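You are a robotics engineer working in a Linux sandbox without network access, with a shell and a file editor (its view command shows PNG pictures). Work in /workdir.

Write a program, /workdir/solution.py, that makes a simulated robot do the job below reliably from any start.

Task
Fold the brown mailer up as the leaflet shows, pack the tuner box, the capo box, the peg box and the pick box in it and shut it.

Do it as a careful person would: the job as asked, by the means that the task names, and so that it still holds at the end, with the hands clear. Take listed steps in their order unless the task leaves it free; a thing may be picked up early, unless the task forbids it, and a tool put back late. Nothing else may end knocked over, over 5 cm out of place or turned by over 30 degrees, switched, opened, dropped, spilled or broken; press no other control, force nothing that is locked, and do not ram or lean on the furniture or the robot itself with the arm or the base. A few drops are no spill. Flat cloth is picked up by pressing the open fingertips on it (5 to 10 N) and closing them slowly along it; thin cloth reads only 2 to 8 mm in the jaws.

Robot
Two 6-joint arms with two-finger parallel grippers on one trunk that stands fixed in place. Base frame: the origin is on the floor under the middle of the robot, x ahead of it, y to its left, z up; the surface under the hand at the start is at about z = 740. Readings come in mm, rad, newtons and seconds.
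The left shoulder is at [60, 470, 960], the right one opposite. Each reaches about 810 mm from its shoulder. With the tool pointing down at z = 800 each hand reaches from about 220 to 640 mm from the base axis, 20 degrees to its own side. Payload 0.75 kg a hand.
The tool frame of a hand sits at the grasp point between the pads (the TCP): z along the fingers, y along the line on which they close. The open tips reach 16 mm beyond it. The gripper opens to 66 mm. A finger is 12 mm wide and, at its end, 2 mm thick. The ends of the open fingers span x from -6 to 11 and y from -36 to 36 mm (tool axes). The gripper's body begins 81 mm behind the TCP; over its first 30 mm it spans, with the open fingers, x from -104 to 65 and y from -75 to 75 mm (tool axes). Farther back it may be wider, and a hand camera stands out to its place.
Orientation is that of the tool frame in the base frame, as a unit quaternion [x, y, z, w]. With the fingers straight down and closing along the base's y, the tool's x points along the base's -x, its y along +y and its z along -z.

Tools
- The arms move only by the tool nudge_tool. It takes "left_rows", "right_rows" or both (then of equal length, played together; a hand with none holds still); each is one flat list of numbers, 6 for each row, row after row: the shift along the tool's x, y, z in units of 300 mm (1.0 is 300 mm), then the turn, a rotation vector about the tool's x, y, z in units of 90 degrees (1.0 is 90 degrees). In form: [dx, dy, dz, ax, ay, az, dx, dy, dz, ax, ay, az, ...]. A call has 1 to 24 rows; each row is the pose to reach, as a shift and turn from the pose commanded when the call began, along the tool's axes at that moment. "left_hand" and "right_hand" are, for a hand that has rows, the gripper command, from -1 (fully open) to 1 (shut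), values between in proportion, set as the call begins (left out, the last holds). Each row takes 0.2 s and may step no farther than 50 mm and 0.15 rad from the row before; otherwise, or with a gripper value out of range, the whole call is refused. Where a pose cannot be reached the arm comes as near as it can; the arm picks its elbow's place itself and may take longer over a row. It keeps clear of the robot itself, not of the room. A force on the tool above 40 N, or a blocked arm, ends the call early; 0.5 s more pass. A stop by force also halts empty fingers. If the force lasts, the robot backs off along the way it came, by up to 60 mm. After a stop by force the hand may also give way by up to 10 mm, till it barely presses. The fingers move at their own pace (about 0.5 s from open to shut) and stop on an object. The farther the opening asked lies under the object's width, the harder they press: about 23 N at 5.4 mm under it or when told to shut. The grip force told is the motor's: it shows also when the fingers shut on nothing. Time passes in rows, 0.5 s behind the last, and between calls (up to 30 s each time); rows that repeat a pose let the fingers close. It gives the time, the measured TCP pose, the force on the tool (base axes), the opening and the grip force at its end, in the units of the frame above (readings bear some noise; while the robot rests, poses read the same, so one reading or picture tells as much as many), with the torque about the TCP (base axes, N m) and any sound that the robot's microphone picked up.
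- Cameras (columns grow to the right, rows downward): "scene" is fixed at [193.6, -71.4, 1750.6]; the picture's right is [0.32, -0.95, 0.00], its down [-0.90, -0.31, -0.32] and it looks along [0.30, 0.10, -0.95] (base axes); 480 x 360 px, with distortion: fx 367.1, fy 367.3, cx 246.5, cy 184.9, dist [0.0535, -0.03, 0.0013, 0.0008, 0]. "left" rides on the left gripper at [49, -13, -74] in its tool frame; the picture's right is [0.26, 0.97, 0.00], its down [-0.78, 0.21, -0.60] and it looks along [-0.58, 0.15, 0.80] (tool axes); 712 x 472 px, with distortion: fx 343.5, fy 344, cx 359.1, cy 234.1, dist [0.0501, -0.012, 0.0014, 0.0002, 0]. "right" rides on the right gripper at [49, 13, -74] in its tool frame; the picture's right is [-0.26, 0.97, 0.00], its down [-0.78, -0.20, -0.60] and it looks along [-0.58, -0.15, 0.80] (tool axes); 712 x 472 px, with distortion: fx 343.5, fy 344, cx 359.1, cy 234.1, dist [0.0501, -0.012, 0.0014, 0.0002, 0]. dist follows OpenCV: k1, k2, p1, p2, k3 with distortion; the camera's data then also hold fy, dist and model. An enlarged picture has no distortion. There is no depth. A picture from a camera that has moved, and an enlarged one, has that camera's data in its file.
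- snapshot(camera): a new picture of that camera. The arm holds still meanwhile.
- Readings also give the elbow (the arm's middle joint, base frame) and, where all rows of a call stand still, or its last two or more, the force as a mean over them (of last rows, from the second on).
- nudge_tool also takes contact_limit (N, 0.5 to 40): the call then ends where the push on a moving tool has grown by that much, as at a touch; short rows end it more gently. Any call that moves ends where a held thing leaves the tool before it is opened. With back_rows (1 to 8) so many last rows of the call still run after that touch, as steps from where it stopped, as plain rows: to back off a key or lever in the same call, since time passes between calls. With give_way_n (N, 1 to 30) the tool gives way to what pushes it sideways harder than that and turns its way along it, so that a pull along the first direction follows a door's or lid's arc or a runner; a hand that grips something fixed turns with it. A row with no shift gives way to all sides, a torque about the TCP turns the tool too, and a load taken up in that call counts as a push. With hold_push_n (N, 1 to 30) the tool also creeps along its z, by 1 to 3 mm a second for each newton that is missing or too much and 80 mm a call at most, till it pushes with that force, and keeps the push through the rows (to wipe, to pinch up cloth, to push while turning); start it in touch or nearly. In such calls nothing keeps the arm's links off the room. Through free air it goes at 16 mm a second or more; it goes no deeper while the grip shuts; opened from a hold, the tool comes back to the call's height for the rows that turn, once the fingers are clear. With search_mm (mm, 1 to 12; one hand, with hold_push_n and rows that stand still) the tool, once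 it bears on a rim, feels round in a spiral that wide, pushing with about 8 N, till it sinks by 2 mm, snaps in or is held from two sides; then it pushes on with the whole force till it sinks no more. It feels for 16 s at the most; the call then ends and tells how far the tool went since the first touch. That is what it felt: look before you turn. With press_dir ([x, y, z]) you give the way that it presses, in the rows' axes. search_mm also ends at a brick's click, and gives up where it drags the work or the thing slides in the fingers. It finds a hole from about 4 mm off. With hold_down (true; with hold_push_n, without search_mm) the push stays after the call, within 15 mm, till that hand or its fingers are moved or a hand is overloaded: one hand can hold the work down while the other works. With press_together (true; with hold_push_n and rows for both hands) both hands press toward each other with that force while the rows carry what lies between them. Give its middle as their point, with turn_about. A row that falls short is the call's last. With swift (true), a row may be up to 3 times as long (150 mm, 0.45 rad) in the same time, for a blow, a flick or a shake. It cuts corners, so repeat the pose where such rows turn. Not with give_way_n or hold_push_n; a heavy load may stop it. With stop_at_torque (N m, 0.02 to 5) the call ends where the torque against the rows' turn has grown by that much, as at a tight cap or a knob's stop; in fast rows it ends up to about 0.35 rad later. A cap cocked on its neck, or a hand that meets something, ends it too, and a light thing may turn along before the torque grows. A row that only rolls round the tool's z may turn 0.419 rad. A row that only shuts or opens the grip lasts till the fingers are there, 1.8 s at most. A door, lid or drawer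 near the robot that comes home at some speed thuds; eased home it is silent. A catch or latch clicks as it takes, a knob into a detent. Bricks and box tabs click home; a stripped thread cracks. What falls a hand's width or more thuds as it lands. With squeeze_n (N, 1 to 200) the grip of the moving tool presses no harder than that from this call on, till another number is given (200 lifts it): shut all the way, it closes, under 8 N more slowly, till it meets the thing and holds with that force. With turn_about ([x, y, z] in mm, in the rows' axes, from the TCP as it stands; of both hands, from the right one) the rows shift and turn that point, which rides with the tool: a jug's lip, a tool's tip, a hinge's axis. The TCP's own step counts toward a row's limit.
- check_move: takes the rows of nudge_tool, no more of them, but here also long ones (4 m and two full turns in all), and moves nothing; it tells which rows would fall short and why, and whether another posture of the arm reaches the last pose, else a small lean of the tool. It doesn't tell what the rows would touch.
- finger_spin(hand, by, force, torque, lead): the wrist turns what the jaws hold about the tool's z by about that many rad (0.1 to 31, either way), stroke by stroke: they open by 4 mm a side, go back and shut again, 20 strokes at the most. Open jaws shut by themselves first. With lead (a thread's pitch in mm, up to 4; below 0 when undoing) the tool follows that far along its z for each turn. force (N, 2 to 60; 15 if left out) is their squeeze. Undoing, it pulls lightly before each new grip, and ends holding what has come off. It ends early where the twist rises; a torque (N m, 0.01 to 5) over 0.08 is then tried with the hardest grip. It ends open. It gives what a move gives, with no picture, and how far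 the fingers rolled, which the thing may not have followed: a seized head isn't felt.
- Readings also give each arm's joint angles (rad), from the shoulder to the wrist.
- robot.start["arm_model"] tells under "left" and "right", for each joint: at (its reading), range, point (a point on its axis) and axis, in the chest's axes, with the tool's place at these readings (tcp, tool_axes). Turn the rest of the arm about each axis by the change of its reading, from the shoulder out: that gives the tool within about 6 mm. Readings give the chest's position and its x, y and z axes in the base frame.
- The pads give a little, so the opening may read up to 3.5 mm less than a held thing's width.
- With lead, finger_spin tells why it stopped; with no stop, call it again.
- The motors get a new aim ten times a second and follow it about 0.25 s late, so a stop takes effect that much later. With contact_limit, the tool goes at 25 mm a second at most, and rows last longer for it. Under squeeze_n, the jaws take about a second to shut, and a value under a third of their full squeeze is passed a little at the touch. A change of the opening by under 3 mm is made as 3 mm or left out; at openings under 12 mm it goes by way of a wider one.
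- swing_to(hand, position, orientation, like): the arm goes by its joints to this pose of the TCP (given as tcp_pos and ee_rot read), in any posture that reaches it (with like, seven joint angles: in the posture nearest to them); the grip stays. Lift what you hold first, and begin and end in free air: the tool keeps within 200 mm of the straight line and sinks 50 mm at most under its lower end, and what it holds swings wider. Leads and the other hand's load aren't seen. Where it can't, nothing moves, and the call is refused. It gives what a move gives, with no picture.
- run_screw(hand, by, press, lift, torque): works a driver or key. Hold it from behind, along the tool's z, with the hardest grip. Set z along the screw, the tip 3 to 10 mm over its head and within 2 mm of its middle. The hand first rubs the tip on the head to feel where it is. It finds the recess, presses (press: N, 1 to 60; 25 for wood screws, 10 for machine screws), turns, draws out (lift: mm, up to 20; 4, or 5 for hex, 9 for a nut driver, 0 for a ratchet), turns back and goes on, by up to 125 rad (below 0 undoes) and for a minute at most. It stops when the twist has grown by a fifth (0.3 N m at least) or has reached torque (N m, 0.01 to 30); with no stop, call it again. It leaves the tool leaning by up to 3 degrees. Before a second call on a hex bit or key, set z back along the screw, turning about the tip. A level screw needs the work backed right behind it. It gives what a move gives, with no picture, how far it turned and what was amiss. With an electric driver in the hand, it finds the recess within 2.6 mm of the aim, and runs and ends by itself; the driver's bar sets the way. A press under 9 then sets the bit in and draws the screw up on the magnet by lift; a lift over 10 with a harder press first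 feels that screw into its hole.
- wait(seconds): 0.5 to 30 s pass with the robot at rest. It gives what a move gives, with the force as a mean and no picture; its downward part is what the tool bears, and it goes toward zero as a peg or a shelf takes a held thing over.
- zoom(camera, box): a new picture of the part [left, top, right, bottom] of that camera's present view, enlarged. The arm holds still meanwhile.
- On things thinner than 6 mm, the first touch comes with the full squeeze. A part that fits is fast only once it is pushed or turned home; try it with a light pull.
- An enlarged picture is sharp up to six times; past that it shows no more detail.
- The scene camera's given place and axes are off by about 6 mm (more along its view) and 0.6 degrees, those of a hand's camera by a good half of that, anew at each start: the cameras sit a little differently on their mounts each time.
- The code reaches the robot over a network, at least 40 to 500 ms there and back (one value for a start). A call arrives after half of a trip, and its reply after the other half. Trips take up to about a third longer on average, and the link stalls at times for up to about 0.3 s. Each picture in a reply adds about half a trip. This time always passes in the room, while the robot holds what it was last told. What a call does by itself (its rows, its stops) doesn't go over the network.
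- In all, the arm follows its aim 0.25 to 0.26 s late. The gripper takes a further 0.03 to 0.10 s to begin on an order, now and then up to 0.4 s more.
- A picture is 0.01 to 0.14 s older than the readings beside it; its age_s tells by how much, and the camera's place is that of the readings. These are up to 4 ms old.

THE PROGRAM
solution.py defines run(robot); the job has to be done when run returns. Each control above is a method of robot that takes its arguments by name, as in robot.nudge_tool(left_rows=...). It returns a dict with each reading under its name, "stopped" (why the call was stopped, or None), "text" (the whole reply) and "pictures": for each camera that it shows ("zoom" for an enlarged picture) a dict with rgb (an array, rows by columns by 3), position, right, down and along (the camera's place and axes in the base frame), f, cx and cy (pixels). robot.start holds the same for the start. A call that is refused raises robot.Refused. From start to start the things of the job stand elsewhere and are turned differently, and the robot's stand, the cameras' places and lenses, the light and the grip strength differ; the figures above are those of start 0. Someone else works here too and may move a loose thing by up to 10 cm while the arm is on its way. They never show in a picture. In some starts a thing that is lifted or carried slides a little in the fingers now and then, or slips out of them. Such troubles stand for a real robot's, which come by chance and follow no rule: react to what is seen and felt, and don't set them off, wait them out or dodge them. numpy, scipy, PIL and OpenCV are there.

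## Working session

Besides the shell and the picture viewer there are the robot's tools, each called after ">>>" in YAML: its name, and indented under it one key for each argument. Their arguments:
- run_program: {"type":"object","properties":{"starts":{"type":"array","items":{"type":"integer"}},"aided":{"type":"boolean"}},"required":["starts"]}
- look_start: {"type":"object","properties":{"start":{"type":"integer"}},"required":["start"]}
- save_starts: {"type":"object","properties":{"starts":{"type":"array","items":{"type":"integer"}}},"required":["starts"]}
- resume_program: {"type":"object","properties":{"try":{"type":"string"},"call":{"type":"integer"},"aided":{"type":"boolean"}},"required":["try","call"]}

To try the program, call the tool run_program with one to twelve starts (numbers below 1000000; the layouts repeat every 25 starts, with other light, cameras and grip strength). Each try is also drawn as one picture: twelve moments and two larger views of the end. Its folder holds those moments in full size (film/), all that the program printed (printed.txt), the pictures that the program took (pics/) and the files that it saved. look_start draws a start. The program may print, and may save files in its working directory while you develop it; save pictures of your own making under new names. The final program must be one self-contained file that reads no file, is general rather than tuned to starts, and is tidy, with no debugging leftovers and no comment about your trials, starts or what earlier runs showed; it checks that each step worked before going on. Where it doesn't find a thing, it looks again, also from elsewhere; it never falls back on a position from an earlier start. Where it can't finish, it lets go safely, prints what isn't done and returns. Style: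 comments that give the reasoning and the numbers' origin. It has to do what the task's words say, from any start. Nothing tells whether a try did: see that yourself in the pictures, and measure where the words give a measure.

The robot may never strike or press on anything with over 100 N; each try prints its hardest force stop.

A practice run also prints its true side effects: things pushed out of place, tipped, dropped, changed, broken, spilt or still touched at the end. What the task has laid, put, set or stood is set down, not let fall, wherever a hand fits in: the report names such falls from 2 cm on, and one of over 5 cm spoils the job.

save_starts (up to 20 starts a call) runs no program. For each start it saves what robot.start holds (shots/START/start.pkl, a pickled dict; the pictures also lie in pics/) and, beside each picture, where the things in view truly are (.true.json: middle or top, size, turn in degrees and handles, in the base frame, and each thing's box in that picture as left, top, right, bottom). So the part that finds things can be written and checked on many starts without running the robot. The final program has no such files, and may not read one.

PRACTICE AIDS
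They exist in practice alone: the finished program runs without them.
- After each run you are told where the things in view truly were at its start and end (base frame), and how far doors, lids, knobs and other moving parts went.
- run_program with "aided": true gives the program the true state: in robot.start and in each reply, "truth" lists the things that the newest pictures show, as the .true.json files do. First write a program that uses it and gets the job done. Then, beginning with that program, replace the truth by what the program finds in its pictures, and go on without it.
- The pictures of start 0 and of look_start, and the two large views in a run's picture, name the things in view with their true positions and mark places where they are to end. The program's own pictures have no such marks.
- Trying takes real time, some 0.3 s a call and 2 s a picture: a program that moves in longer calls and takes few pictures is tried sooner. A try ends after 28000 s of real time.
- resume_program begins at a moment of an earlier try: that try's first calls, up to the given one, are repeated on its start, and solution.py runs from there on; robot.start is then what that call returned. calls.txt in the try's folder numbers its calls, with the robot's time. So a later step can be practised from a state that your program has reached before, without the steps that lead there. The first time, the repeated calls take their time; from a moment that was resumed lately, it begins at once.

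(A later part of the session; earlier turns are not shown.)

```bash
cd /workdir; ls -la w w/src; wc -l w/src/*.py; cat solution.py
```

```text
w:
total 9996
drwxr-xr-x 5 agent agent    4096 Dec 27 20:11 .
drwxr-xr-x 7 agent agent    4096 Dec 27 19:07 ..
drwxr-xr-x 2 agent agent    4096 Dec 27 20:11 __pycache__
-rw-r--r-- 1 agent agent  269586 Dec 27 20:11 a.png
-rw-r--r-- 1 agent agent 1857350 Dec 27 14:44 b.png
-rw-r--r-- 1 agent agent    1979 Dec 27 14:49 base.py
drwxr-xr-x 2 agent agent    4096 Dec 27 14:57 cache
-rw-r--r-- 1 agent agent    6861 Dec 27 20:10 col.py
-rw-r--r-- 1 agent agent    2632 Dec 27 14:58 dev.py
-rw-r--r-- 1 agent agent    7579 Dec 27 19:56 dv.py
-rw-r--r-- 1 agent agent 1660976 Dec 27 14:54 fits.pkl
-rw-r--r-- 1 agent agent    3690 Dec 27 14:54 flat.py
-rw-r--r-- 1 agent agent    1818 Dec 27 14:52 kin.py
-rw-r--r-- 1 agent agent 2273604 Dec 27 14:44 m0.png
-rw-r--r-- 1 agent agent 2263593 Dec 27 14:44 m1.png
-rw-r--r-- 1 agent agent 1804357 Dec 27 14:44 m2.png
-rwxr-xr-x 1 agent agent     760 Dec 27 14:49 mo.py
-rw-r--r-- 1 agent agent    2701 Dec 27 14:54 model.py
-rw-r--r-- 1 agent agent     450 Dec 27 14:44 mont.py
-rw-r--r-- 1 agent agent    7036 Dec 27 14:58 rig.py
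drwxr-xr-x 3 agent agent    4096 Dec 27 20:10 src
-rw-r--r-- 1 agent agent     428 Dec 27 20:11 t1.py
-rw-r--r-- 1 agent agent     784 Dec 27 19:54 t2.py
-rw-r--r-- 1 agent agent     962 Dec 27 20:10 t3.py
-rw-r--r-- 1 agent agent     539 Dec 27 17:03 tb.py
-rw-r--r-- 1 agent agent    1403 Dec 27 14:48 top.py

w/src:
total 116
drwxr-xr-x 3 agent agent  4096 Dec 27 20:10 .
drwxr-xr-x 5 agent agent  4096 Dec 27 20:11 ..
drwxr-xr-x 2 agent agent  4096 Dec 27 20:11 __pycache__
-rw-r--r-- 1 agent agent  1617 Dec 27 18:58 a_geom.py
-rw-r--r-- 1 agent agent 15461 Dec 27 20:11 b_arm.py
-rw-r--r-- 1 agent agent  4587 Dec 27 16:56 c_model.py
-rw-r--r-- 1 agent agent 10625 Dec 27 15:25 d_see.py
-rw-r--r-- 1 agent agent 10244 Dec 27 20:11 e_look.py
-rw-r--r-- 1 agent agent 13424 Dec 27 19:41 f_fold.py
-rw-r--r-- 1 agent agent 10348 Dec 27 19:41 g_sides.py
-rw-r--r-- 1 agent agent 13500 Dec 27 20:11 h_boxes.py
-rw-r--r-- 1 agent agent  6169 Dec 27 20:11 i_lid.py
   67 w/src/a_geom.py
  307 w/src/b_arm.py
   93 w/src/c_model.py
  213 w/src/d_see.py
  190 w/src/e_look.py
  252 w/src/f_fold.py
  203 w/src/g_sides.py
  258 w/src/h_boxes.py
  116 w/src/i_lid.py
 1699 total
import sys
sys.path.insert(0,'/workdir/w')
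from col import *
def run(robot):
    g,_=resumed(robot,'059_start12','packed')
    ONLY[:]='back lid flap wingL wingR front'.split()
    g.shift_tray(dict(x=400,y=0,yaw=0)); g.park(); seen(g); mark(g,'shifted')
    g.crease_flap(); g.park(LEFT); seen(g,flap=10,lid=3); mark(g,'flap')
    g.crease_wings(); g.park(); seen(g,wingL=10,wingR=10,lid=3,flap=3); mark(g,'wings')
    g.tuck_wings(); g.park(); seen(g,lid=10,flap=5); mark(g,'tucked')
    g.tuck_flap(); g.park(); seen(g,lid=10); mark(g,'shut')
```

```bash
cd /workdir/w; cat src/a_geom.py src/b_arm.py
```

```text
import re
from collections import namedtuple

import numpy as np
import cv2
from scipy.interpolate import interp1d
from scipy.ndimage import map_coordinates
from scipy.optimize import least_squares
from scipy.spatial.transform import Rotation

# --------------------------------------------------------------------------
# Small geometry helpers. Lengths are in mm throughout.
# --------------------------------------------------------------------------
TABLE = 740.0                          # height of the table top, from the task
UP = np.array([0.0, 0.0, 1.0])
MIRROR = np.diag([1.0, -1.0, 1.0])
LEFT, RIGHT = 1, -1                    # a side is the sign of y
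HAND = {LEFT: 'left', RIGHT: 'right'}


class Trouble(Exception):
    """A step could not be done; the text says which."""


def sin(deg):
    return np.sin(np.radians(deg))


def cos(deg):
    return np.cos(np.radians(deg))


def unit(v):
    v = np.asarray(v, float)
    return v / np.linalg.norm(v)


def rot(v):
    """Rotation matrix of a rotation vector."""
    return cv2.Rodrigues(np.asarray(v, float))[0]


def rotvec(R):
    return Rotation.from_matrix(R).as_rotvec()


def rot_y(a):
    c, s = np.cos(a), np.sin(a)
    return np.array([[c, 0, s], [0, 1, 0], [-s, 0, c]])


def rot_z(a):
    c, s = np.cos(a), np.sin(a)
    return np.array([[c, -s, 0], [s, c, 0], [0, 0, 1]])


def wrap(a):
    return (a + np.pi) % (2 * np.pi) - np.pi


def frame(z, y):
    """Tool axes with the fingers along z, closing as nearly along y as can be."""
    z = unit(z)
    y = unit(y - z * np.dot(y, z))
    return np.column_stack([np.cross(y, z), y, z])


from a_geom import *
# --------------------------------------------------------------------------
# Kinematics. Link lengths and ranges are those of robot.start["arm_model"];
# its third joint never moves and is left out.
# --------------------------------------------------------------------------
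LOW = np.array([-3.054, -1.815, 0.035, -3.054, -1.832, -3.054])
HIGH = np.array([3.054, 1.222, 3.107, 3.054, 2.199, 3.054])
WRIST_DOWN = np.array([0, 0, 0, 0, 1.5, 0])      # picks the unflipped wrist
DOWN = frame(-UP, [0, 1, 0])

# A joint stops short of its aim by its friction (rad), and sags by its load
# (rad per mm of lever). Both are added to every command, which brings the
# fingertips from about 8 mm to about 1.5 mm of the wanted path.
FRICTION = np.array([2.7, 11.5, 6.5, 2.5, 2.5, 2.5]) * 1e-3
SAG = np.array([0, 38, 24, 25, 25, 0]) * 1e-6
# Stiffness of the joints (N mm per rad), from the force read against their lag.
STIFFNESS = np.array([65, 200, 190, 15, 45, 10]) * 1e3
NO_PUSH = np.zeros(3)


def shoulder(side):
    return np.array([60.0, 470.0 * side, 960.0])


def chain(side, q):
    """Points on the joint axes, the axes, and the pose of the TCP."""
    s, top = -side, shoulder(side)
    waist = rot_z(s * q[0])
    upper = waist @ rot_y(q[1])
    fore = upper @ rot_y(q[2])
    rolled = fore @ rot_z(s * q[3])
    tool = rolled @ rot_y(q[4]) @ rot_z(s * q[5])
    elbow = top + upper @ [60, 0, 300]
    wrist = elbow + 300 * fore[:, 2]
    points = np.array([top, top, elbow, elbow, wrist, wrist])
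    axes = np.array([s * UP, waist[:, 1], waist[:, 1], s * fore[:, 2], rolled[:, 1], s * tool[:, 2]])
    return points, axes, wrist + 200 * tool[:, 2], tool


def forward(side, q):
    return chain(side, q)[2:]


def postures(side, p, R):
    """Both wrist postures that give the pose, with the elbow up."""
    s, w = -side, p - 200 * R[:, 2] - shoulder(side)
    upper, bend = np.hypot(60, 300), np.arctan2(60, 300)
    c = (w @ w - upper ** 2 - 300 ** 2) / (600 * upper)
    if abs(c) > 1:
        return []
    e = np.arccos(c)
    q0 = np.arctan2(w[1], w[0])
    q1 = np.arctan2(np.hypot(w[0], w[1]), w[2]) - np.arctan2(300 * np.sin(e), upper + 300 * c) - bend
    M = (rot_z(q0) @ rot_y(q1 + e + bend)).T @ R
    q3, q4, q5 = np.arctan2(M[1, 2], M[0, 2]), np.arccos(np.clip(M[2, 2], -1, 1)), np.arctan2(M[2, 1], -M[2, 0])
    return [np.array([s * q0, q1, e + bend, s * q3, q4, s * q5]),
            np.array([s * q0, q1, e + bend, wrap(s * q3 + np.pi), -q4, wrap(s * q5 + np.pi)])]


def lead(side, q, push=NO_PUSH):
    """How far the command has to lead the joints to bear the arm's weight and push (N) with the fingertips."""
    points, axes, tcp, tool = chain(side, q)
    load = np.array([tcp, points[4], tcp, tcp, tcp, tcp])
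    return (SAG * np.cross(axes, load - points)[:, 2]
            + np.cross(axes, tcp + 16 * tool[:, 2] - points) @ push / STIFFNESS)


def joint_line(start, end, count=60):
    """Joints turning evenly, but the two rolls wait while the wrist is stretched: there a pose doesn't tell them apart."""
    line = np.linspace(start, end, count)
    progress = np.r_[0, np.cumsum(np.clip(np.abs(line[1:, 4]) - 0.2, 1e-3, 0.3))]
    line[:, [3, 5]] = start[[3, 5]] + np.outer(progress / progress[-1], (end - start)[[3, 5]])
    return line


# What calibration finds for an arm, and how large each part may be: joint zeros
# (rad), the shoulder's place (mm) and lean (rad), the camera's place and turn.
ERROR_SPREAD = np.array([0.02, 0.01, 0.015, 0.05, 0.04, 0.05, 3, 3, 3, 0.007, 0.007,
                         3, 3, 3, 0.005, 0.005, 0.005])


Pose = namedtuple('Pose', 'p R push', defaults=[NO_PUSH])
PARKED = {side: Pose(np.array([290.0, 390.0 * side, 1010.0]), DOWN) for side in HAND}


def between(a, b, t):
    a, b = Pose(*a), Pose(*b)
    return Pose(a.p + t * (b.p - a.p), a.R @ rot(t * rotvec(a.R.T @ b.R)), a.push + t * (b.push - a.push))


def steps_between(a, b, step, turn):
    """Rows needed at `step` mm, `turn` rad and 6 N a row."""
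    a, b = Pose(*a), Pose(*b)
    return 1 + int(max(np.linalg.norm(b.p - a.p) / step, np.linalg.norm(rotvec(a.R.T @ b.R)) / turn,
                       np.linalg.norm(b.push - a.push) / 6))


def moved(pose, by, push=NO_PUSH):
    return Pose(pose[0] + by, pose[1], push)


def withdrawn(pose, by):
    """The pose drawn back along the fingers."""
    return moved(pose, -by * pose[1][:, 2])


class Arm:
    """One arm: its readings, its last command and its calibration."""

    def __init__(self, side, start):
        self.side, self.name = side, HAND[side]
        self.errors = np.zeros(len(ERROR_SPREAD))
        self.read(start)
        self.wanted = self.q.copy()             # what the joints should read
        self.push = NO_PUSH
        self.command = self.q + lead(side, self.q)
        self.in_step = False                    # is `command` known exactly?
        picture = start['pictures'][self.name]
        p, R = forward(side, self.q)
        view = np.column_stack([picture['right'], picture['down'], picture['along']])
        self.mount = R.T @ (picture['position'] - p), Rotation.from_matrix(R.T @ view).as_matrix()

    def read(self, reply):
        """Take the readings; the TCP reading refines the rounded joint angles."""
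        q = np.delete(np.array(reply[self.name + '_joint angles']), 2)
        p = np.array(reply[self.name + '_tcp_pos'])
        R = Rotation.from_quat(reply[self.name + '_ee_rot']).as_matrix()
        points, axes, tcp, tool = chain(self.side, q)
        J = np.vstack([np.cross(axes, tcp - points).T, 100 * axes.T, 30 * np.eye(6)])
        miss = np.r_[p - tcp, 100 * rotvec(R @ tool.T), np.zeros(6)]
        self.q = q + np.linalg.lstsq(J, miss, rcond=None)[0]
        self.width, self.squeeze = reply[self.name + '_width'], reply[self.name + '_grip_force']
        self.force = np.array(reply[self.name + '_wrist_force'])

    def pose(self, q=None, errors=None):
        """Where the TCP truly is at these joint readings (by default the present ones)."""
        errors = self.errors if errors is None else errors
        p, R = forward(self.side, (self.q if q is None else q) + errors[:6])
        lean, top = rot([*errors[9:11], 0]), shoulder(self.side)
        return lean @ (p - top) + top + errors[6:9], lean @ R

    def aim(self):
        """Where the TCP was last sent."""
        return Pose(*self.pose(self.wanted), self.push)

    def postures(self, pose):
        """All joint readings within range that put the TCP at a true pose."""
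        lean, top = rot([*self.errors[9:11], 0]).T, shoulder(self.side)
        found = postures(self.side, lean @ (pose[0] - top - self.errors[6:9]) + top, lean @ pose[1])
        found = [q - self.errors[:6] for q in found]
        return [q for q in found if (q > LOW + 0.03).all() and (q < HIGH - 0.03).all()]

    def joints_for(self, pose, near=WRIST_DOWN):
        """The posture nearest to `near`, or None if the pose is out of reach."""
        return min(self.postures(pose), key=lambda q: np.abs(q - near).sum(), default=None)

    def follow(self, q, pose):
        """The joints at a pose close to that of q."""
        found = self.joints_for(pose, q)
        if found is None or np.abs(found - q).max() > 1:
            raise Trouble('the %s hand cannot reach %s' % (self.name, np.round(pose[0])))
        return found

    def can_follow(self, q, way):
        """Can the arm go straight through these poses, when it is at the first with the joints q?"""
        try:
            for a, b in zip(way, way[1:]):
                for t in np.linspace(0, 1, 1 + steps_between(a, b, 15, 0.07))[1:]:
                    q = self.follow(q, between(a, b, t))
        except Trouble:
            return False
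        return True

    def posture_for(self, way):
        """The nearest posture at the first pose from which the arm can follow all the others, or None."""
        starts = sorted(self.postures(way[0]), key=lambda q: np.abs(q - self.wanted).sum() + abs(q[3]))
        return next((q for q in starts if self.can_follow(q, way)), None)

    def camera(self, picture, q=None, errors=None):
        """The picture with its camera put where it truly was."""
        errors = self.errors if errors is None else errors
        p, R = self.pose(q, errors)
        view = R @ rot(errors[14:]) @ self.mount[1]
        return dict(picture, position=p + R @ (self.mount[0] + errors[11:14]),
                    right=view[:, 0], down=view[:, 1], along=view[:, 2])


class Arms:
    """Moves both arms along true paths. A `ways` maps a side to its poses."""

    def __init__(self, robot):
        self.robot = robot
        self.arm = {side: Arm(side, robot.start) for side in HAND}
        self.heard = []

    def take(self, reply):
        for arm in self.arm.values():
            arm.read(reply)
        self.heard += re.findall(r'\w+', ' '.join(re.findall(r'heard: (.*)', reply['text'])))
        return reply

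    def synchronise(self, arm):
        """Rows count from the last command, which is never reported; swing_to sets it outright."""
        p, R = forward(arm.side, arm.command)
        try:
            self.take(self.robot.swing_to(hand=arm.name, position=p.tolist(), orientation=Rotation.from_matrix(R).as_quat().tolist(),
                                          like=np.insert(arm.command, 2, 0).tolist()))
            arm.in_step = True
        except self.robot.Refused:
            arm.in_step = False

    def send(self, paths, **options):
        """Run paths of (joints, push), one entry a row. Returns the rows done and why it stopped, or None."""
        count = max(len(path) for path in paths.values())
        plans = {}
        for side, path in paths.items():
            path = [(self.arm[side].wanted, self.arm[side].push), *path, *[path[-1]] * (count + 2 - len(path))]
            aims = np.array([q + lead(side, q, push) for q, push in path])
            way = np.clip(np.diff(aims, axis=0) / 3e-4, -1, 1)
            way[-2] = way[-3]                   # push till the joints are there, then relax
            plans[side] = [(*step, aim + FRICTION * w) for step, aim, w in zip(path[1:], aims[1:], way)]
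        for part in np.array_split(np.arange(count + 2), (count + 25) // 24):
            for side, plan in plans.items():
                arm = self.arm[side]
                p0, R0 = forward(side, arm.command)
                poses = [forward(side, plan[i][2]) for i in part]
                rows = [np.r_[R0.T @ (p - p0) / 300, rotvec(R0.T @ R) / (np.pi / 2)] for p, R in poses]
                options[arm.name + '_rows'] = np.concatenate(rows).tolist()
            reply = self.take(self.robot.nudge_tool(**options))
            stopped = reply['stopped'] or ('out of reach' in reply['text'] and 'a row fell short')
            if stopped:
                for arm in self.arm.values():   # a stop drops the commands of both arms
                    arm.wanted, arm.push, arm.command = arm.q, NO_PUSH, arm.q + lead(arm.side, arm.q)
                for arm in self.arm.values():
                    self.synchronise(arm)
                row = re.search(r'row (\d+)', stopped)
                return part[0] + (int(row.group(1)) - 1 if row else 0), stopped
            for side, plan in plans.items():
                self.arm[side].wanted, self.arm[side].push, self.arm[side].command = plan[part[-1]]
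        return count, None

    def play(self, paths, jaws=None, **options):
        """Like send, but goes on after a force stop that happens on the path.

        The force read includes up to 20 N of joint friction, so a firm press can trip the limit."""
        for side, width in (jaws or {}).items():
            options[HAND[side] + '_hand'] = float(np.clip(1 - width / 33, -1, 1))
        holding = {side: [(arm.wanted, arm.push)] for side, arm in self.arm.items() if arm.push.any()}
        for _ in range(3):
            done, stopped = self.send(paths, **options)
            if not stopped:
                return
            paths = {side: path[max(0, min(done - 1, len(path) - 1)):] for side, path in {**holding, **paths}.items()}
            off = max(np.linalg.norm(forward(side, path[0][0])[0] - forward(side, self.arm[side].q)[0]) for side, path in paths.items())
            if 'left the tool' in stopped and off < 25:
                continue                        # a panel that springs away from the jaws counts as lost, too
            if 'force' not in stopped or off > 15 or not holding and not any(path[0][1].any() for path in paths.values()):
                break
            paths = {side: [(path[0][0], 0.4 * path[0][1])] + [(q, 0.85 * push) for q, push in path] for side, path in paths.items()}
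        raise Trouble('the move was stopped: ' + stopped)

    def move(self, ways, step=10.0, turn=0.07, **options):
        """Go straight through the poses, `step` mm and `turn` rad a row at most."""
        now = {side: self.arm[side].aim() for side in ways}
        paths = {side: [(self.arm[side].wanted, self.arm[side].push)] for side in ways}
        for k in range(max(len(way) for way in ways.values())):
            goal = {side: way[min(k, len(way) - 1)] for side, way in ways.items()}
            n = max(steps_between(now[side], goal[side], step, turn) for side in ways)
            for side, path in paths.items():
                for t in np.arange(1, n + 1) / n:
                    pose = between(now[side], goal[side], t)
                    path.append((self.arm[side].follow(path[-1][0], pose), pose.push))
            now = goal
        self.play({side: path[1:] for side, path in paths.items()}, **options)

    def free_line(self, arm, goal):
        return joint_line(arm.wanted, goal)

    def swing(self, ways, **options):
        """Go through free air to the first pose of each way, in a posture that allows the rest of it."""
        goals = {side: self.arm[side].posture_for(way) for side, way in ways.items()}
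        for side, q in goals.items():
            if q is None:
                raise Trouble('the %s hand cannot work at %s' % (HAND[side], np.round(ways[side][0][0])))
        lines = {side: self.free_line(self.arm[side], q) for side, q in goals.items()}
        # A row may step 50 mm and 0.15 rad; the rest is left for the friction term.
        rows = 0
        for side, line in lines.items():
            poses = [forward(side, q) for q in line]
            rows = np.maximum(rows, [max(np.linalg.norm(a[0] - b[0]) / 32, np.linalg.norm(rotvec(a[1].T @ b[1])) / 0.11, jump / 0.2)
                                     for a, b, jump in zip(poses, poses[1:], np.abs(np.diff(line, axis=0)).max(1))])
        rows = np.r_[0, np.cumsum(rows + 1e-6)]
        at = np.linspace(0, rows[-1], 2 + int(rows[-1]))[1:]
        self.play({side: [(q, NO_PUSH) for q in interp1d(rows, line, axis=0)(at)] for side, line in lines.items()}, **options)
        for side, q in goals.items():
            arm = self.arm[side]
            if not arm.in_step or np.abs(arm.q - q).max() > 0.5:
                self.synchronise(arm)

    def grip(self, jaws, **options):
        """Set the openings (mm) and give the fingers time to get there."""
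        self.play({side: [(self.arm[side].wanted, self.arm[side].push)] * 3 for side in jaws}, jaws, **options)

    def park(self, *sides):
        """Take the hands up and out of the scene camera's view of the work."""
        self.swing({side: [PARKED[side]] for side in sides or HAND})
```

```bash
cd /workdir/w; cat src/c_model.py src/d_see.py
```

```text
from b_arm import *
# --------------------------------------------------------------------------
# The mailer. Its own axes: origin in the middle of the floor panel, u toward
# the lid, v to the left, z up from the table. The outlines were measured on
# pictures of the flat blank. A fold angle is 0 when flat, 90 when made.
# --------------------------------------------------------------------------
CARD = 3.0                     # thickness
HINGE_Z = CARD / 2             # creases lie in the card's middle plane
WALL_U = 55.5                  # creases of the front and back wall
EAR_V, OUTER_V, TOP_V, INNER_V, EDGE_V = 90.0, 93.3, 150.4, 157.0, 211.3
LID_U, FLAP_U, WING_V = 112.3, 218.5, 82.1
TAG = {LEFT: 'L', RIGHT: 'R'}


def make_panels():
    """name -> (parent, point on the crease, crease axis, flat outline)."""
    def flip(points, su, sv):
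        return [(su * u, sv * v) for u, v in points]

    def strip(u0, u1, v0, v1):
        return [(-u0, v0), (u0, v0), (u1, v1), (-u1, v1)]

    notch = [(-112 + 11 * sin(a), 11 * cos(a)) for a in range(0, 181, 45)]
    flap = [(FLAP_U, 76.8), (249.5, 76.8), (259.5, 74.1), (266.8, 66.8), (269.5, 56.8)]
    ear = [(58.8, EAR_V), (58.8, 137), (62, 140.2), (94.5, 140.2), (108, 116), (110.5, EAR_V)]
    wing = [(114.8, WING_V), (118, 95), (128, 108), (143, 120), (160, 129.2), (196, 129.2), (212.5, WING_V)]
    panels = {
        'floor': (None, None, None, strip(WALL_U, WALL_U, -OUTER_V, OUTER_V)),
        'front': ('floor', (-WALL_U, 0), (0, 1),
                  [(-WALL_U, -EAR_V), (-WALL_U, EAR_V), (-112, EAR_V)] + notch + [(-112, -EAR_V)]),
        'back': ('floor', (WALL_U, 0), (0, -1), [(WALL_U, -EAR_V), (WALL_U, EAR_V), (LID_U, EAR_V), (LID_U, -EAR_V)]),
        'lid': ('back', (LID_U, 0), (0, -1), [(LID_U, -WING_V), (LID_U, WING_V), (FLAP_U, WING_V), (FLAP_U, -WING_V)]),
        'flap': ('lid', (FLAP_U, 0), (0, -1), flap + flip(flap[::-1], 1, -1)),
    }
    for s, t in TAG.items():
        panels['backear' + t] = ('back', (0, EAR_V * s), (s, 0), flip(ear, 1, s))
        panels['frontear' + t] = ('front', (0, EAR_V * s), (s, 0), flip(ear, -1, s))
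        panels['outer' + t] = ('floor', (0, OUTER_V * s), (s, 0), strip(56.5, 56.5, OUTER_V * s, TOP_V * s))
        panels['top' + t] = ('outer' + t, (0, TOP_V * s), (s, 0), strip(53, 52.6, TOP_V * s, INNER_V * s))
        panels['inner' + t] = ('top' + t, (0, INNER_V * s), (s, 0), strip(52.6, 49.6, INNER_V * s, EDGE_V * s))
        panels['wing' + t] = ('lid', (0, WING_V * s), (s, 0), flip(wing, 1, s))
    return panels


PANELS = make_panels()


class Mailer(dict):
    """The mailer's state: x, y (mm) and yaw (degrees) of its floor, how far the floor is
    tipped up about its front crease, and every fold angle."""

    def __missing__(self, name):
        return 0.0

    def but(self, **changes):
        return Mailer(self, **changes)

    def axes(self):
        return rot_z(np.radians(self['yaw'])) @ rot_y(-np.radians(self['tipped']))

    def point(self, uvz):
        front = np.array([self['x'] - WALL_U * cos(self['yaw']), self['y'] - WALL_U * sin(self['yaw']), TABLE])
        return (np.asarray(uvz, float) + [WALL_U, 0, 0]) @ self.axes().T + front

    def local(self, p):
        return (p - self.point([0, 0, 0])) @ self.axes()

    def placed(self):
        """name -> (R, t) that take flat coordinates, z from the middle plane, to the room."""
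        out = {'floor': (self.axes(), self.point([0, 0, HINGE_Z]))}
        for name, (parent, at, axis, _) in PANELS.items():
            if parent:
                R, t = out[parent]
                fold, at = rot(np.radians(self[name]) * np.array([*axis, 0.0])), np.array([*at, 0.0])
                out[name] = R @ fold, t + R @ (at - fold @ at)
        return out

    def tcp(self, side, uvz, R, tip, push=NO_PUSH):
        """The TCP pose that puts the tool point `tip` at uvz.

        All is given as for the left hand, and mirrored for the right one."""
        p = np.asarray(uvz, float) - R @ tip
        if side == RIGHT:
            p, R, push = MIRROR @ p, MIRROR @ R @ MIRROR, MIRROR @ push
        return Pose(self.point(p), self.axes() @ R, self.axes() @ push)

    def riding(self, side, panel, uv, R, tip, push=NO_PUSH):
        """Like tcp, but the place and R are given on a panel of the flat blank and fold with it."""
        turn, shift = self.placed()[panel + TAG[side] * (panel not in PANELS)]
        flip = np.eye(3) if side == LEFT else MIRROR
        return Pose(turn @ flip @ (np.array([*uv, 0.0]) - R @ tip) + shift, turn @ flip @ R @ flip, push)


from c_model import *
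# --------------------------------------------------------------------------
# Seeing the mailer. Its faces are brown; the table is grey and its cut edges
# are nearly black, so red minus blue drops to nothing along its outline.
# --------------------------------------------------------------------------


def project(camera, points):
    d = np.asarray(points, float) - camera['position']
    z = np.maximum(d @ camera['along'], 1.0)
    x, y = d @ camera['right'] / z, d @ camera['down'] / z
    if camera.get('dist') is not None:
        k1, k2, p1, p2, k3 = camera['dist']
        r2 = np.minimum(x * x + y * y, 3.0)
        g = 1 + k1 * r2 + k2 * r2 ** 2 + k3 * r2 ** 3
        x, y = (x * g + 2 * p1 * x * y + p2 * (r2 + 2 * x * x),
                y * g + p1 * (r2 + 2 * y * y) + 2 * p2 * x * y)
    return np.stack([camera['f'] * x + camera['cx'], camera.get('fy', camera['f']) * y + camera['cy']], -1)


def view_axes(camera):
    return np.column_stack([camera['right'], camera['down'], camera['along']])


def shifted(camera, by):
    """The camera moved by by[:3] (mm) and turned by by[3:] (rad)."""
    view = rot(by[3:]) @ view_axes(camera)
    return dict(camera, position=camera['position'] + by[:3], right=view[:, 0], down=view[:, 1], along=view[:, 2])


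def sample(image, pixels, outside=0.0):
    return map_coordinates(image, [pixels[..., 1], pixels[..., 0]], order=1, cval=outside)


def table_colour(rgb):
    """The table is the commonest of the bright things that are least brown."""
    f = cv2.GaussianBlur(rgb.astype(np.float32), (0, 0), 1.5)
    grey, warmth = f.mean(2), np.log((f[..., 0] + 4) / (f[..., 2] + 4))
    bright = grey > 0.6 * np.percentile(grey, 90)
    return np.median(f[bright & (warmth < np.percentile(warmth[bright], 10) + 0.1)], 0)


class Sight:
    """A picture with its true camera, its colours taken relative to the table's."""

    def __init__(self, camera, white=None):
        self.camera = camera
        white = table_colour(camera['rgb']) if white is None else white
        self.colour = cv2.GaussianBlur(camera['rgb'].astype(np.float32), (0, 0), 0.7) / white.astype(np.float32)
        self.brown = self.colour[..., 0] - self.colour[..., 2]
        # The arms are the only broad dark grey things; what they hide counts neither way.
        dark = (self.colour.mean(2) < 0.42) & (self.brown < 0.05)
        arms = cv2.morphologyEx(dark.astype(np.uint8), cv2.MORPH_OPEN, np.ones((9, 9), np.uint8))
        self.brown[cv2.dilate(arms, np.ones((7, 7), np.uint8)) > 0] = np.nan


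def make_marks(spacing=4.0):
    """Points along all panel borders: panel number, flat place, outward normal."""
    marks, fences = [], []
    for number, (_, _, _, outline) in enumerate(PANELS.values()):
        outline = np.array(outline, np.float32)
        if cv2.contourArea(outline, True) < 0:
            outline = outline[::-1]
        for a, b in zip(outline, np.roll(outline, -1, 0)):
            length = np.linalg.norm(b - a)
            t, n = (b - a) / length, int((length - 3) / spacing)
            marks += [(number, *(a + t * (1.5 + (k + 0.5) / n * (length - 3))), 0, t[1], -t[0], 0) for k in range(n)]
        hull = cv2.convexHull(outline)[:, 0].astype(float)
        sides = np.roll(hull, -1, 0) - hull
        normals = sides[:, ::-1] * [1, -1] / np.linalg.norm(sides, axis=1)[:, None]
        fences.append((normals, (normals * hull).sum(1)))
    marks = np.array(marks, float)
    return marks[:, 0].astype(int), marks[:, 1:4], marks[:, 4:7], fences


MARK_PANEL, MARK_AT, MARK_OUT, FENCES = make_marks()


def panel_poses(mailer):
    placed = mailer.placed().values()
    return np.array([R for R, _ in placed]), np.array([t for _, t in placed])


def first_hit(poses, eye, targets):
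    """For rays from the eye: how far along (1 is the target) a card face is met, and whose."""
    nearest, whose = np.full(len(targets), np.inf), np.full(len(targets), -1)
    for number, (R, t, (normals, limits)) in enumerate(zip(*poses, FENCES)):
        start, ray = (eye - t) @ R, (targets - eye) @ R
        far = (np.sign(start[2]) * CARD / 2 - start[2]) / (ray[:, 2] + 1e-12)
        hit = (far > 0) & (far < nearest) & ((start[:2] + far[:, None] * ray[:, :2]) @ normals.T < limits).all(1)
        nearest[hit], whose[hit] = far[hit], number
    return nearest, whose


class Border:
    """The marks at which a camera sees a brown face end, for one state of the mailer."""

    def __init__(self, mailer, camera):
        poses = panel_poses(mailer)
        R, t = poses[0][MARK_PANEL], poses[1][MARK_PANEL]
        eye, normal = camera['position'], R[:, :, 2]
        flat = MARK_AT + np.outer(np.sign(((eye - t) * normal).sum(1)), UP) * CARD / 2
        at, out = np.einsum('nij,nj->ni', R, flat) + t, np.einsum('nij,nj->ni', R, MARK_OUT)
        distance = np.linalg.norm(at - eye, axis=1)
        ray, pixel = (at - eye) / distance[:, None], distance / camera['f']
        across = np.cross(np.cross(normal, out), ray)
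        across /= np.linalg.norm(across, axis=1)[:, None]
        across *= np.sign((across * out).sum(1))[:, None]
        step = across * pixel[:, None]
        seen = (first_hit(poses, eye, at - 0.5 * step)[1] == MARK_PANEL) & (first_hit(poses, eye, at - 3 * step)[1] >= 0)
        # Just outside there has to be no other face, or else the panel's own dark cut edge.
        band = -CARD * np.sign(flat[:, 2]) * (normal * across).sum(1) / pixel
        beyond = np.minimum(first_hit(poses, eye, at + step)[0], first_hit(poses, eye, at + 3 * step)[0])
        keep = seen & (np.isinf(beyond) | (band > 1.8) & ((beyond - 1) * distance > 6))
        self.panel, self.flat, self.at = MARK_PANEL[keep], flat[keep], at[keep]
        self.pixels = project(camera, self.at)
        self.normals = project(camera, self.at + step[keep]) - self.pixels
        along = project(camera, self.at + np.cross(normal, out)[keep]) - self.pixels
        along /= np.linalg.norm(along, axis=1)[:, None]
        self.normals -= along * (self.normals * along).sum(1)[:, None]
        self.normals /= np.linalg.norm(self.normals, axis=1)[:, None]

    def points(self, mailer):
        R, t = panel_poses(mailer)
        return np.einsum('nij,nj->ni', R[self.panel], self.flat) + t[self.panel]

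    def match(self, sight, reach):
        """Search `reach` pixels either way. Returns the pixels found, which were, and which were in view."""
        steps = np.arange(-reach - 2, reach + 2.01, 0.5)
        brown = sample(sight.brown, self.pixels[:, None] + steps[None, :, None] * self.normals[:, None], np.nan)
        inner, outer = brown[:, :-8], np.minimum(brown[:, 8:], brown[:, 6:-2])
        drop = np.nan_to_num(brown[:, 2:-6] - brown[:, 6:-2])
        score = drop * ((outer < 0.55 * inner) & (inner > 0.05)) * (1 - 0.3 * (steps[4:-4] / reach) ** 2)
        rows, best = np.arange(len(score)), score.argmax(1)
        k = np.clip(best, 1, score.shape[1] - 2)
        a, b, c = drop[rows, k - 1], drop[rows, k], drop[rows, k + 1]
        offset = steps[4 + k] + 0.5 * np.clip((a - c) / (2 * (a - 2 * b + c) - 1e-9), -1, 1)
        found = (k == best) & (score[rows, k] > 0.025)
        return self.pixels + offset[:, None] * self.normals, found, np.isfinite(brown[:, len(steps) // 2])


def robust_step(misses, x, spread, scale):
    """One Gauss-Newton step on pixel misses, with a prior of the given spread round 0."""
    e = misses(x)
    J = np.column_stack([(misses(x + d) - e) / d.sum() for d in np.diag(spread * 0.01)])
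    weights = 1 / (1 + (e / scale) ** 2)
    H = J.T @ (J * weights[:, None]) + np.diag(spread ** -2.0)
    return x - np.linalg.solve(H, J.T @ (weights * e) + x / spread ** 2), H


def locate_camera(sight, mailer):
    """Where a camera stood, from its view of the flat blank: (camera, information matrix) or None."""
    told = sight.camera
    # An arm's pose is off by up to 6 degrees: first try picture shifts and rolls that large.
    mask = cv2.GaussianBlur(np.nan_to_num(np.clip(sight.brown / 0.2, 0, 1) * 2 - 1), (0, 0), 3)
    shifts = np.mgrid[-60:61:6, -60:61:6].reshape(2, -1).T
    best, x = -np.inf, np.zeros(6)
    for roll in np.radians(np.arange(-8, 9, 2)):
        border = Border(mailer, shifted(told, np.r_[0, 0, 0, roll * told['along']]))
        at = border.pixels + shifts[:, None]
        score = (sample(mask, at - 5 * border.normals) - sample(mask, at + 5 * border.normals)).sum(1)
        if score.max() > best:
            best, (du, dv) = score.max(), 0.85 * shifts[score.argmax()] / told['f']
            x[3:] = roll * told['along'] + dv * told['right'] - du * told['down']
    for reach in (20, 12, 8, 5, 4, 3):
        border = Border(mailer, shifted(told, x))
        pixels, found, in_view = border.match(sight, reach)
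        if found.sum() < 60:
            return None

        def misses(by):
            return ((project(shifted(told, by), border.at) - pixels) * border.normals).sum(1)[found]

        for _ in range(3):
            x, H = robust_step(misses, x, np.array([15, 15, 15, 0.1, 0.1, 0.1]), max(0.7, reach / 6))
    if (np.abs(misses(x)) < 1).sum() < 0.7 * in_view.sum():
        return None
    return shifted(told, x), H


def refine(sights, mailer, spread, reaches=(8, 5, 3, 3)):
    """Fit the named parts of the state; `spread` tells how far each may be off."""
    names, x = list(spread), np.zeros(len(spread))

    def state(by):
        return mailer.but(**{name: mailer[name] + d for name, d in zip(names, by)})

    for reach in reaches:
        borders = [Border(state(x), sight.camera) for sight in sights]
        matches = [border.match(sight, reach) for border, sight in zip(borders, sights)]

        def misses(by):
            return np.concatenate([((project(s.camera, b.points(state(by))) - m[0]) * b.normals).sum(1)[m[1]]
                                   for s, b, m in zip(sights, borders, matches)])

        for _ in range(2):
            x, _ = robust_step(misses, x, np.array(list(spread.values()), float), max(0.7, reach / 5))
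    return state(x)


def agreement(sights, mailer, names=PANELS):
    """How many border marks of these panels are in view, and the share of them that is seen in place."""
    numbers = [list(PANELS).index(name) for name in names]
    hits = total = 0
    for sight in sights:
        border = Border(mailer, sight.camera)
        pixels, found, in_view = border.match(sight, 3)
        mine = np.isin(border.panel, numbers) & in_view
        hits += (mine & found & (np.linalg.norm(pixels - border.pixels, axis=1) < 1.5)).sum()
        total += mine.sum()
    return total, hits / max(total, 1)
```

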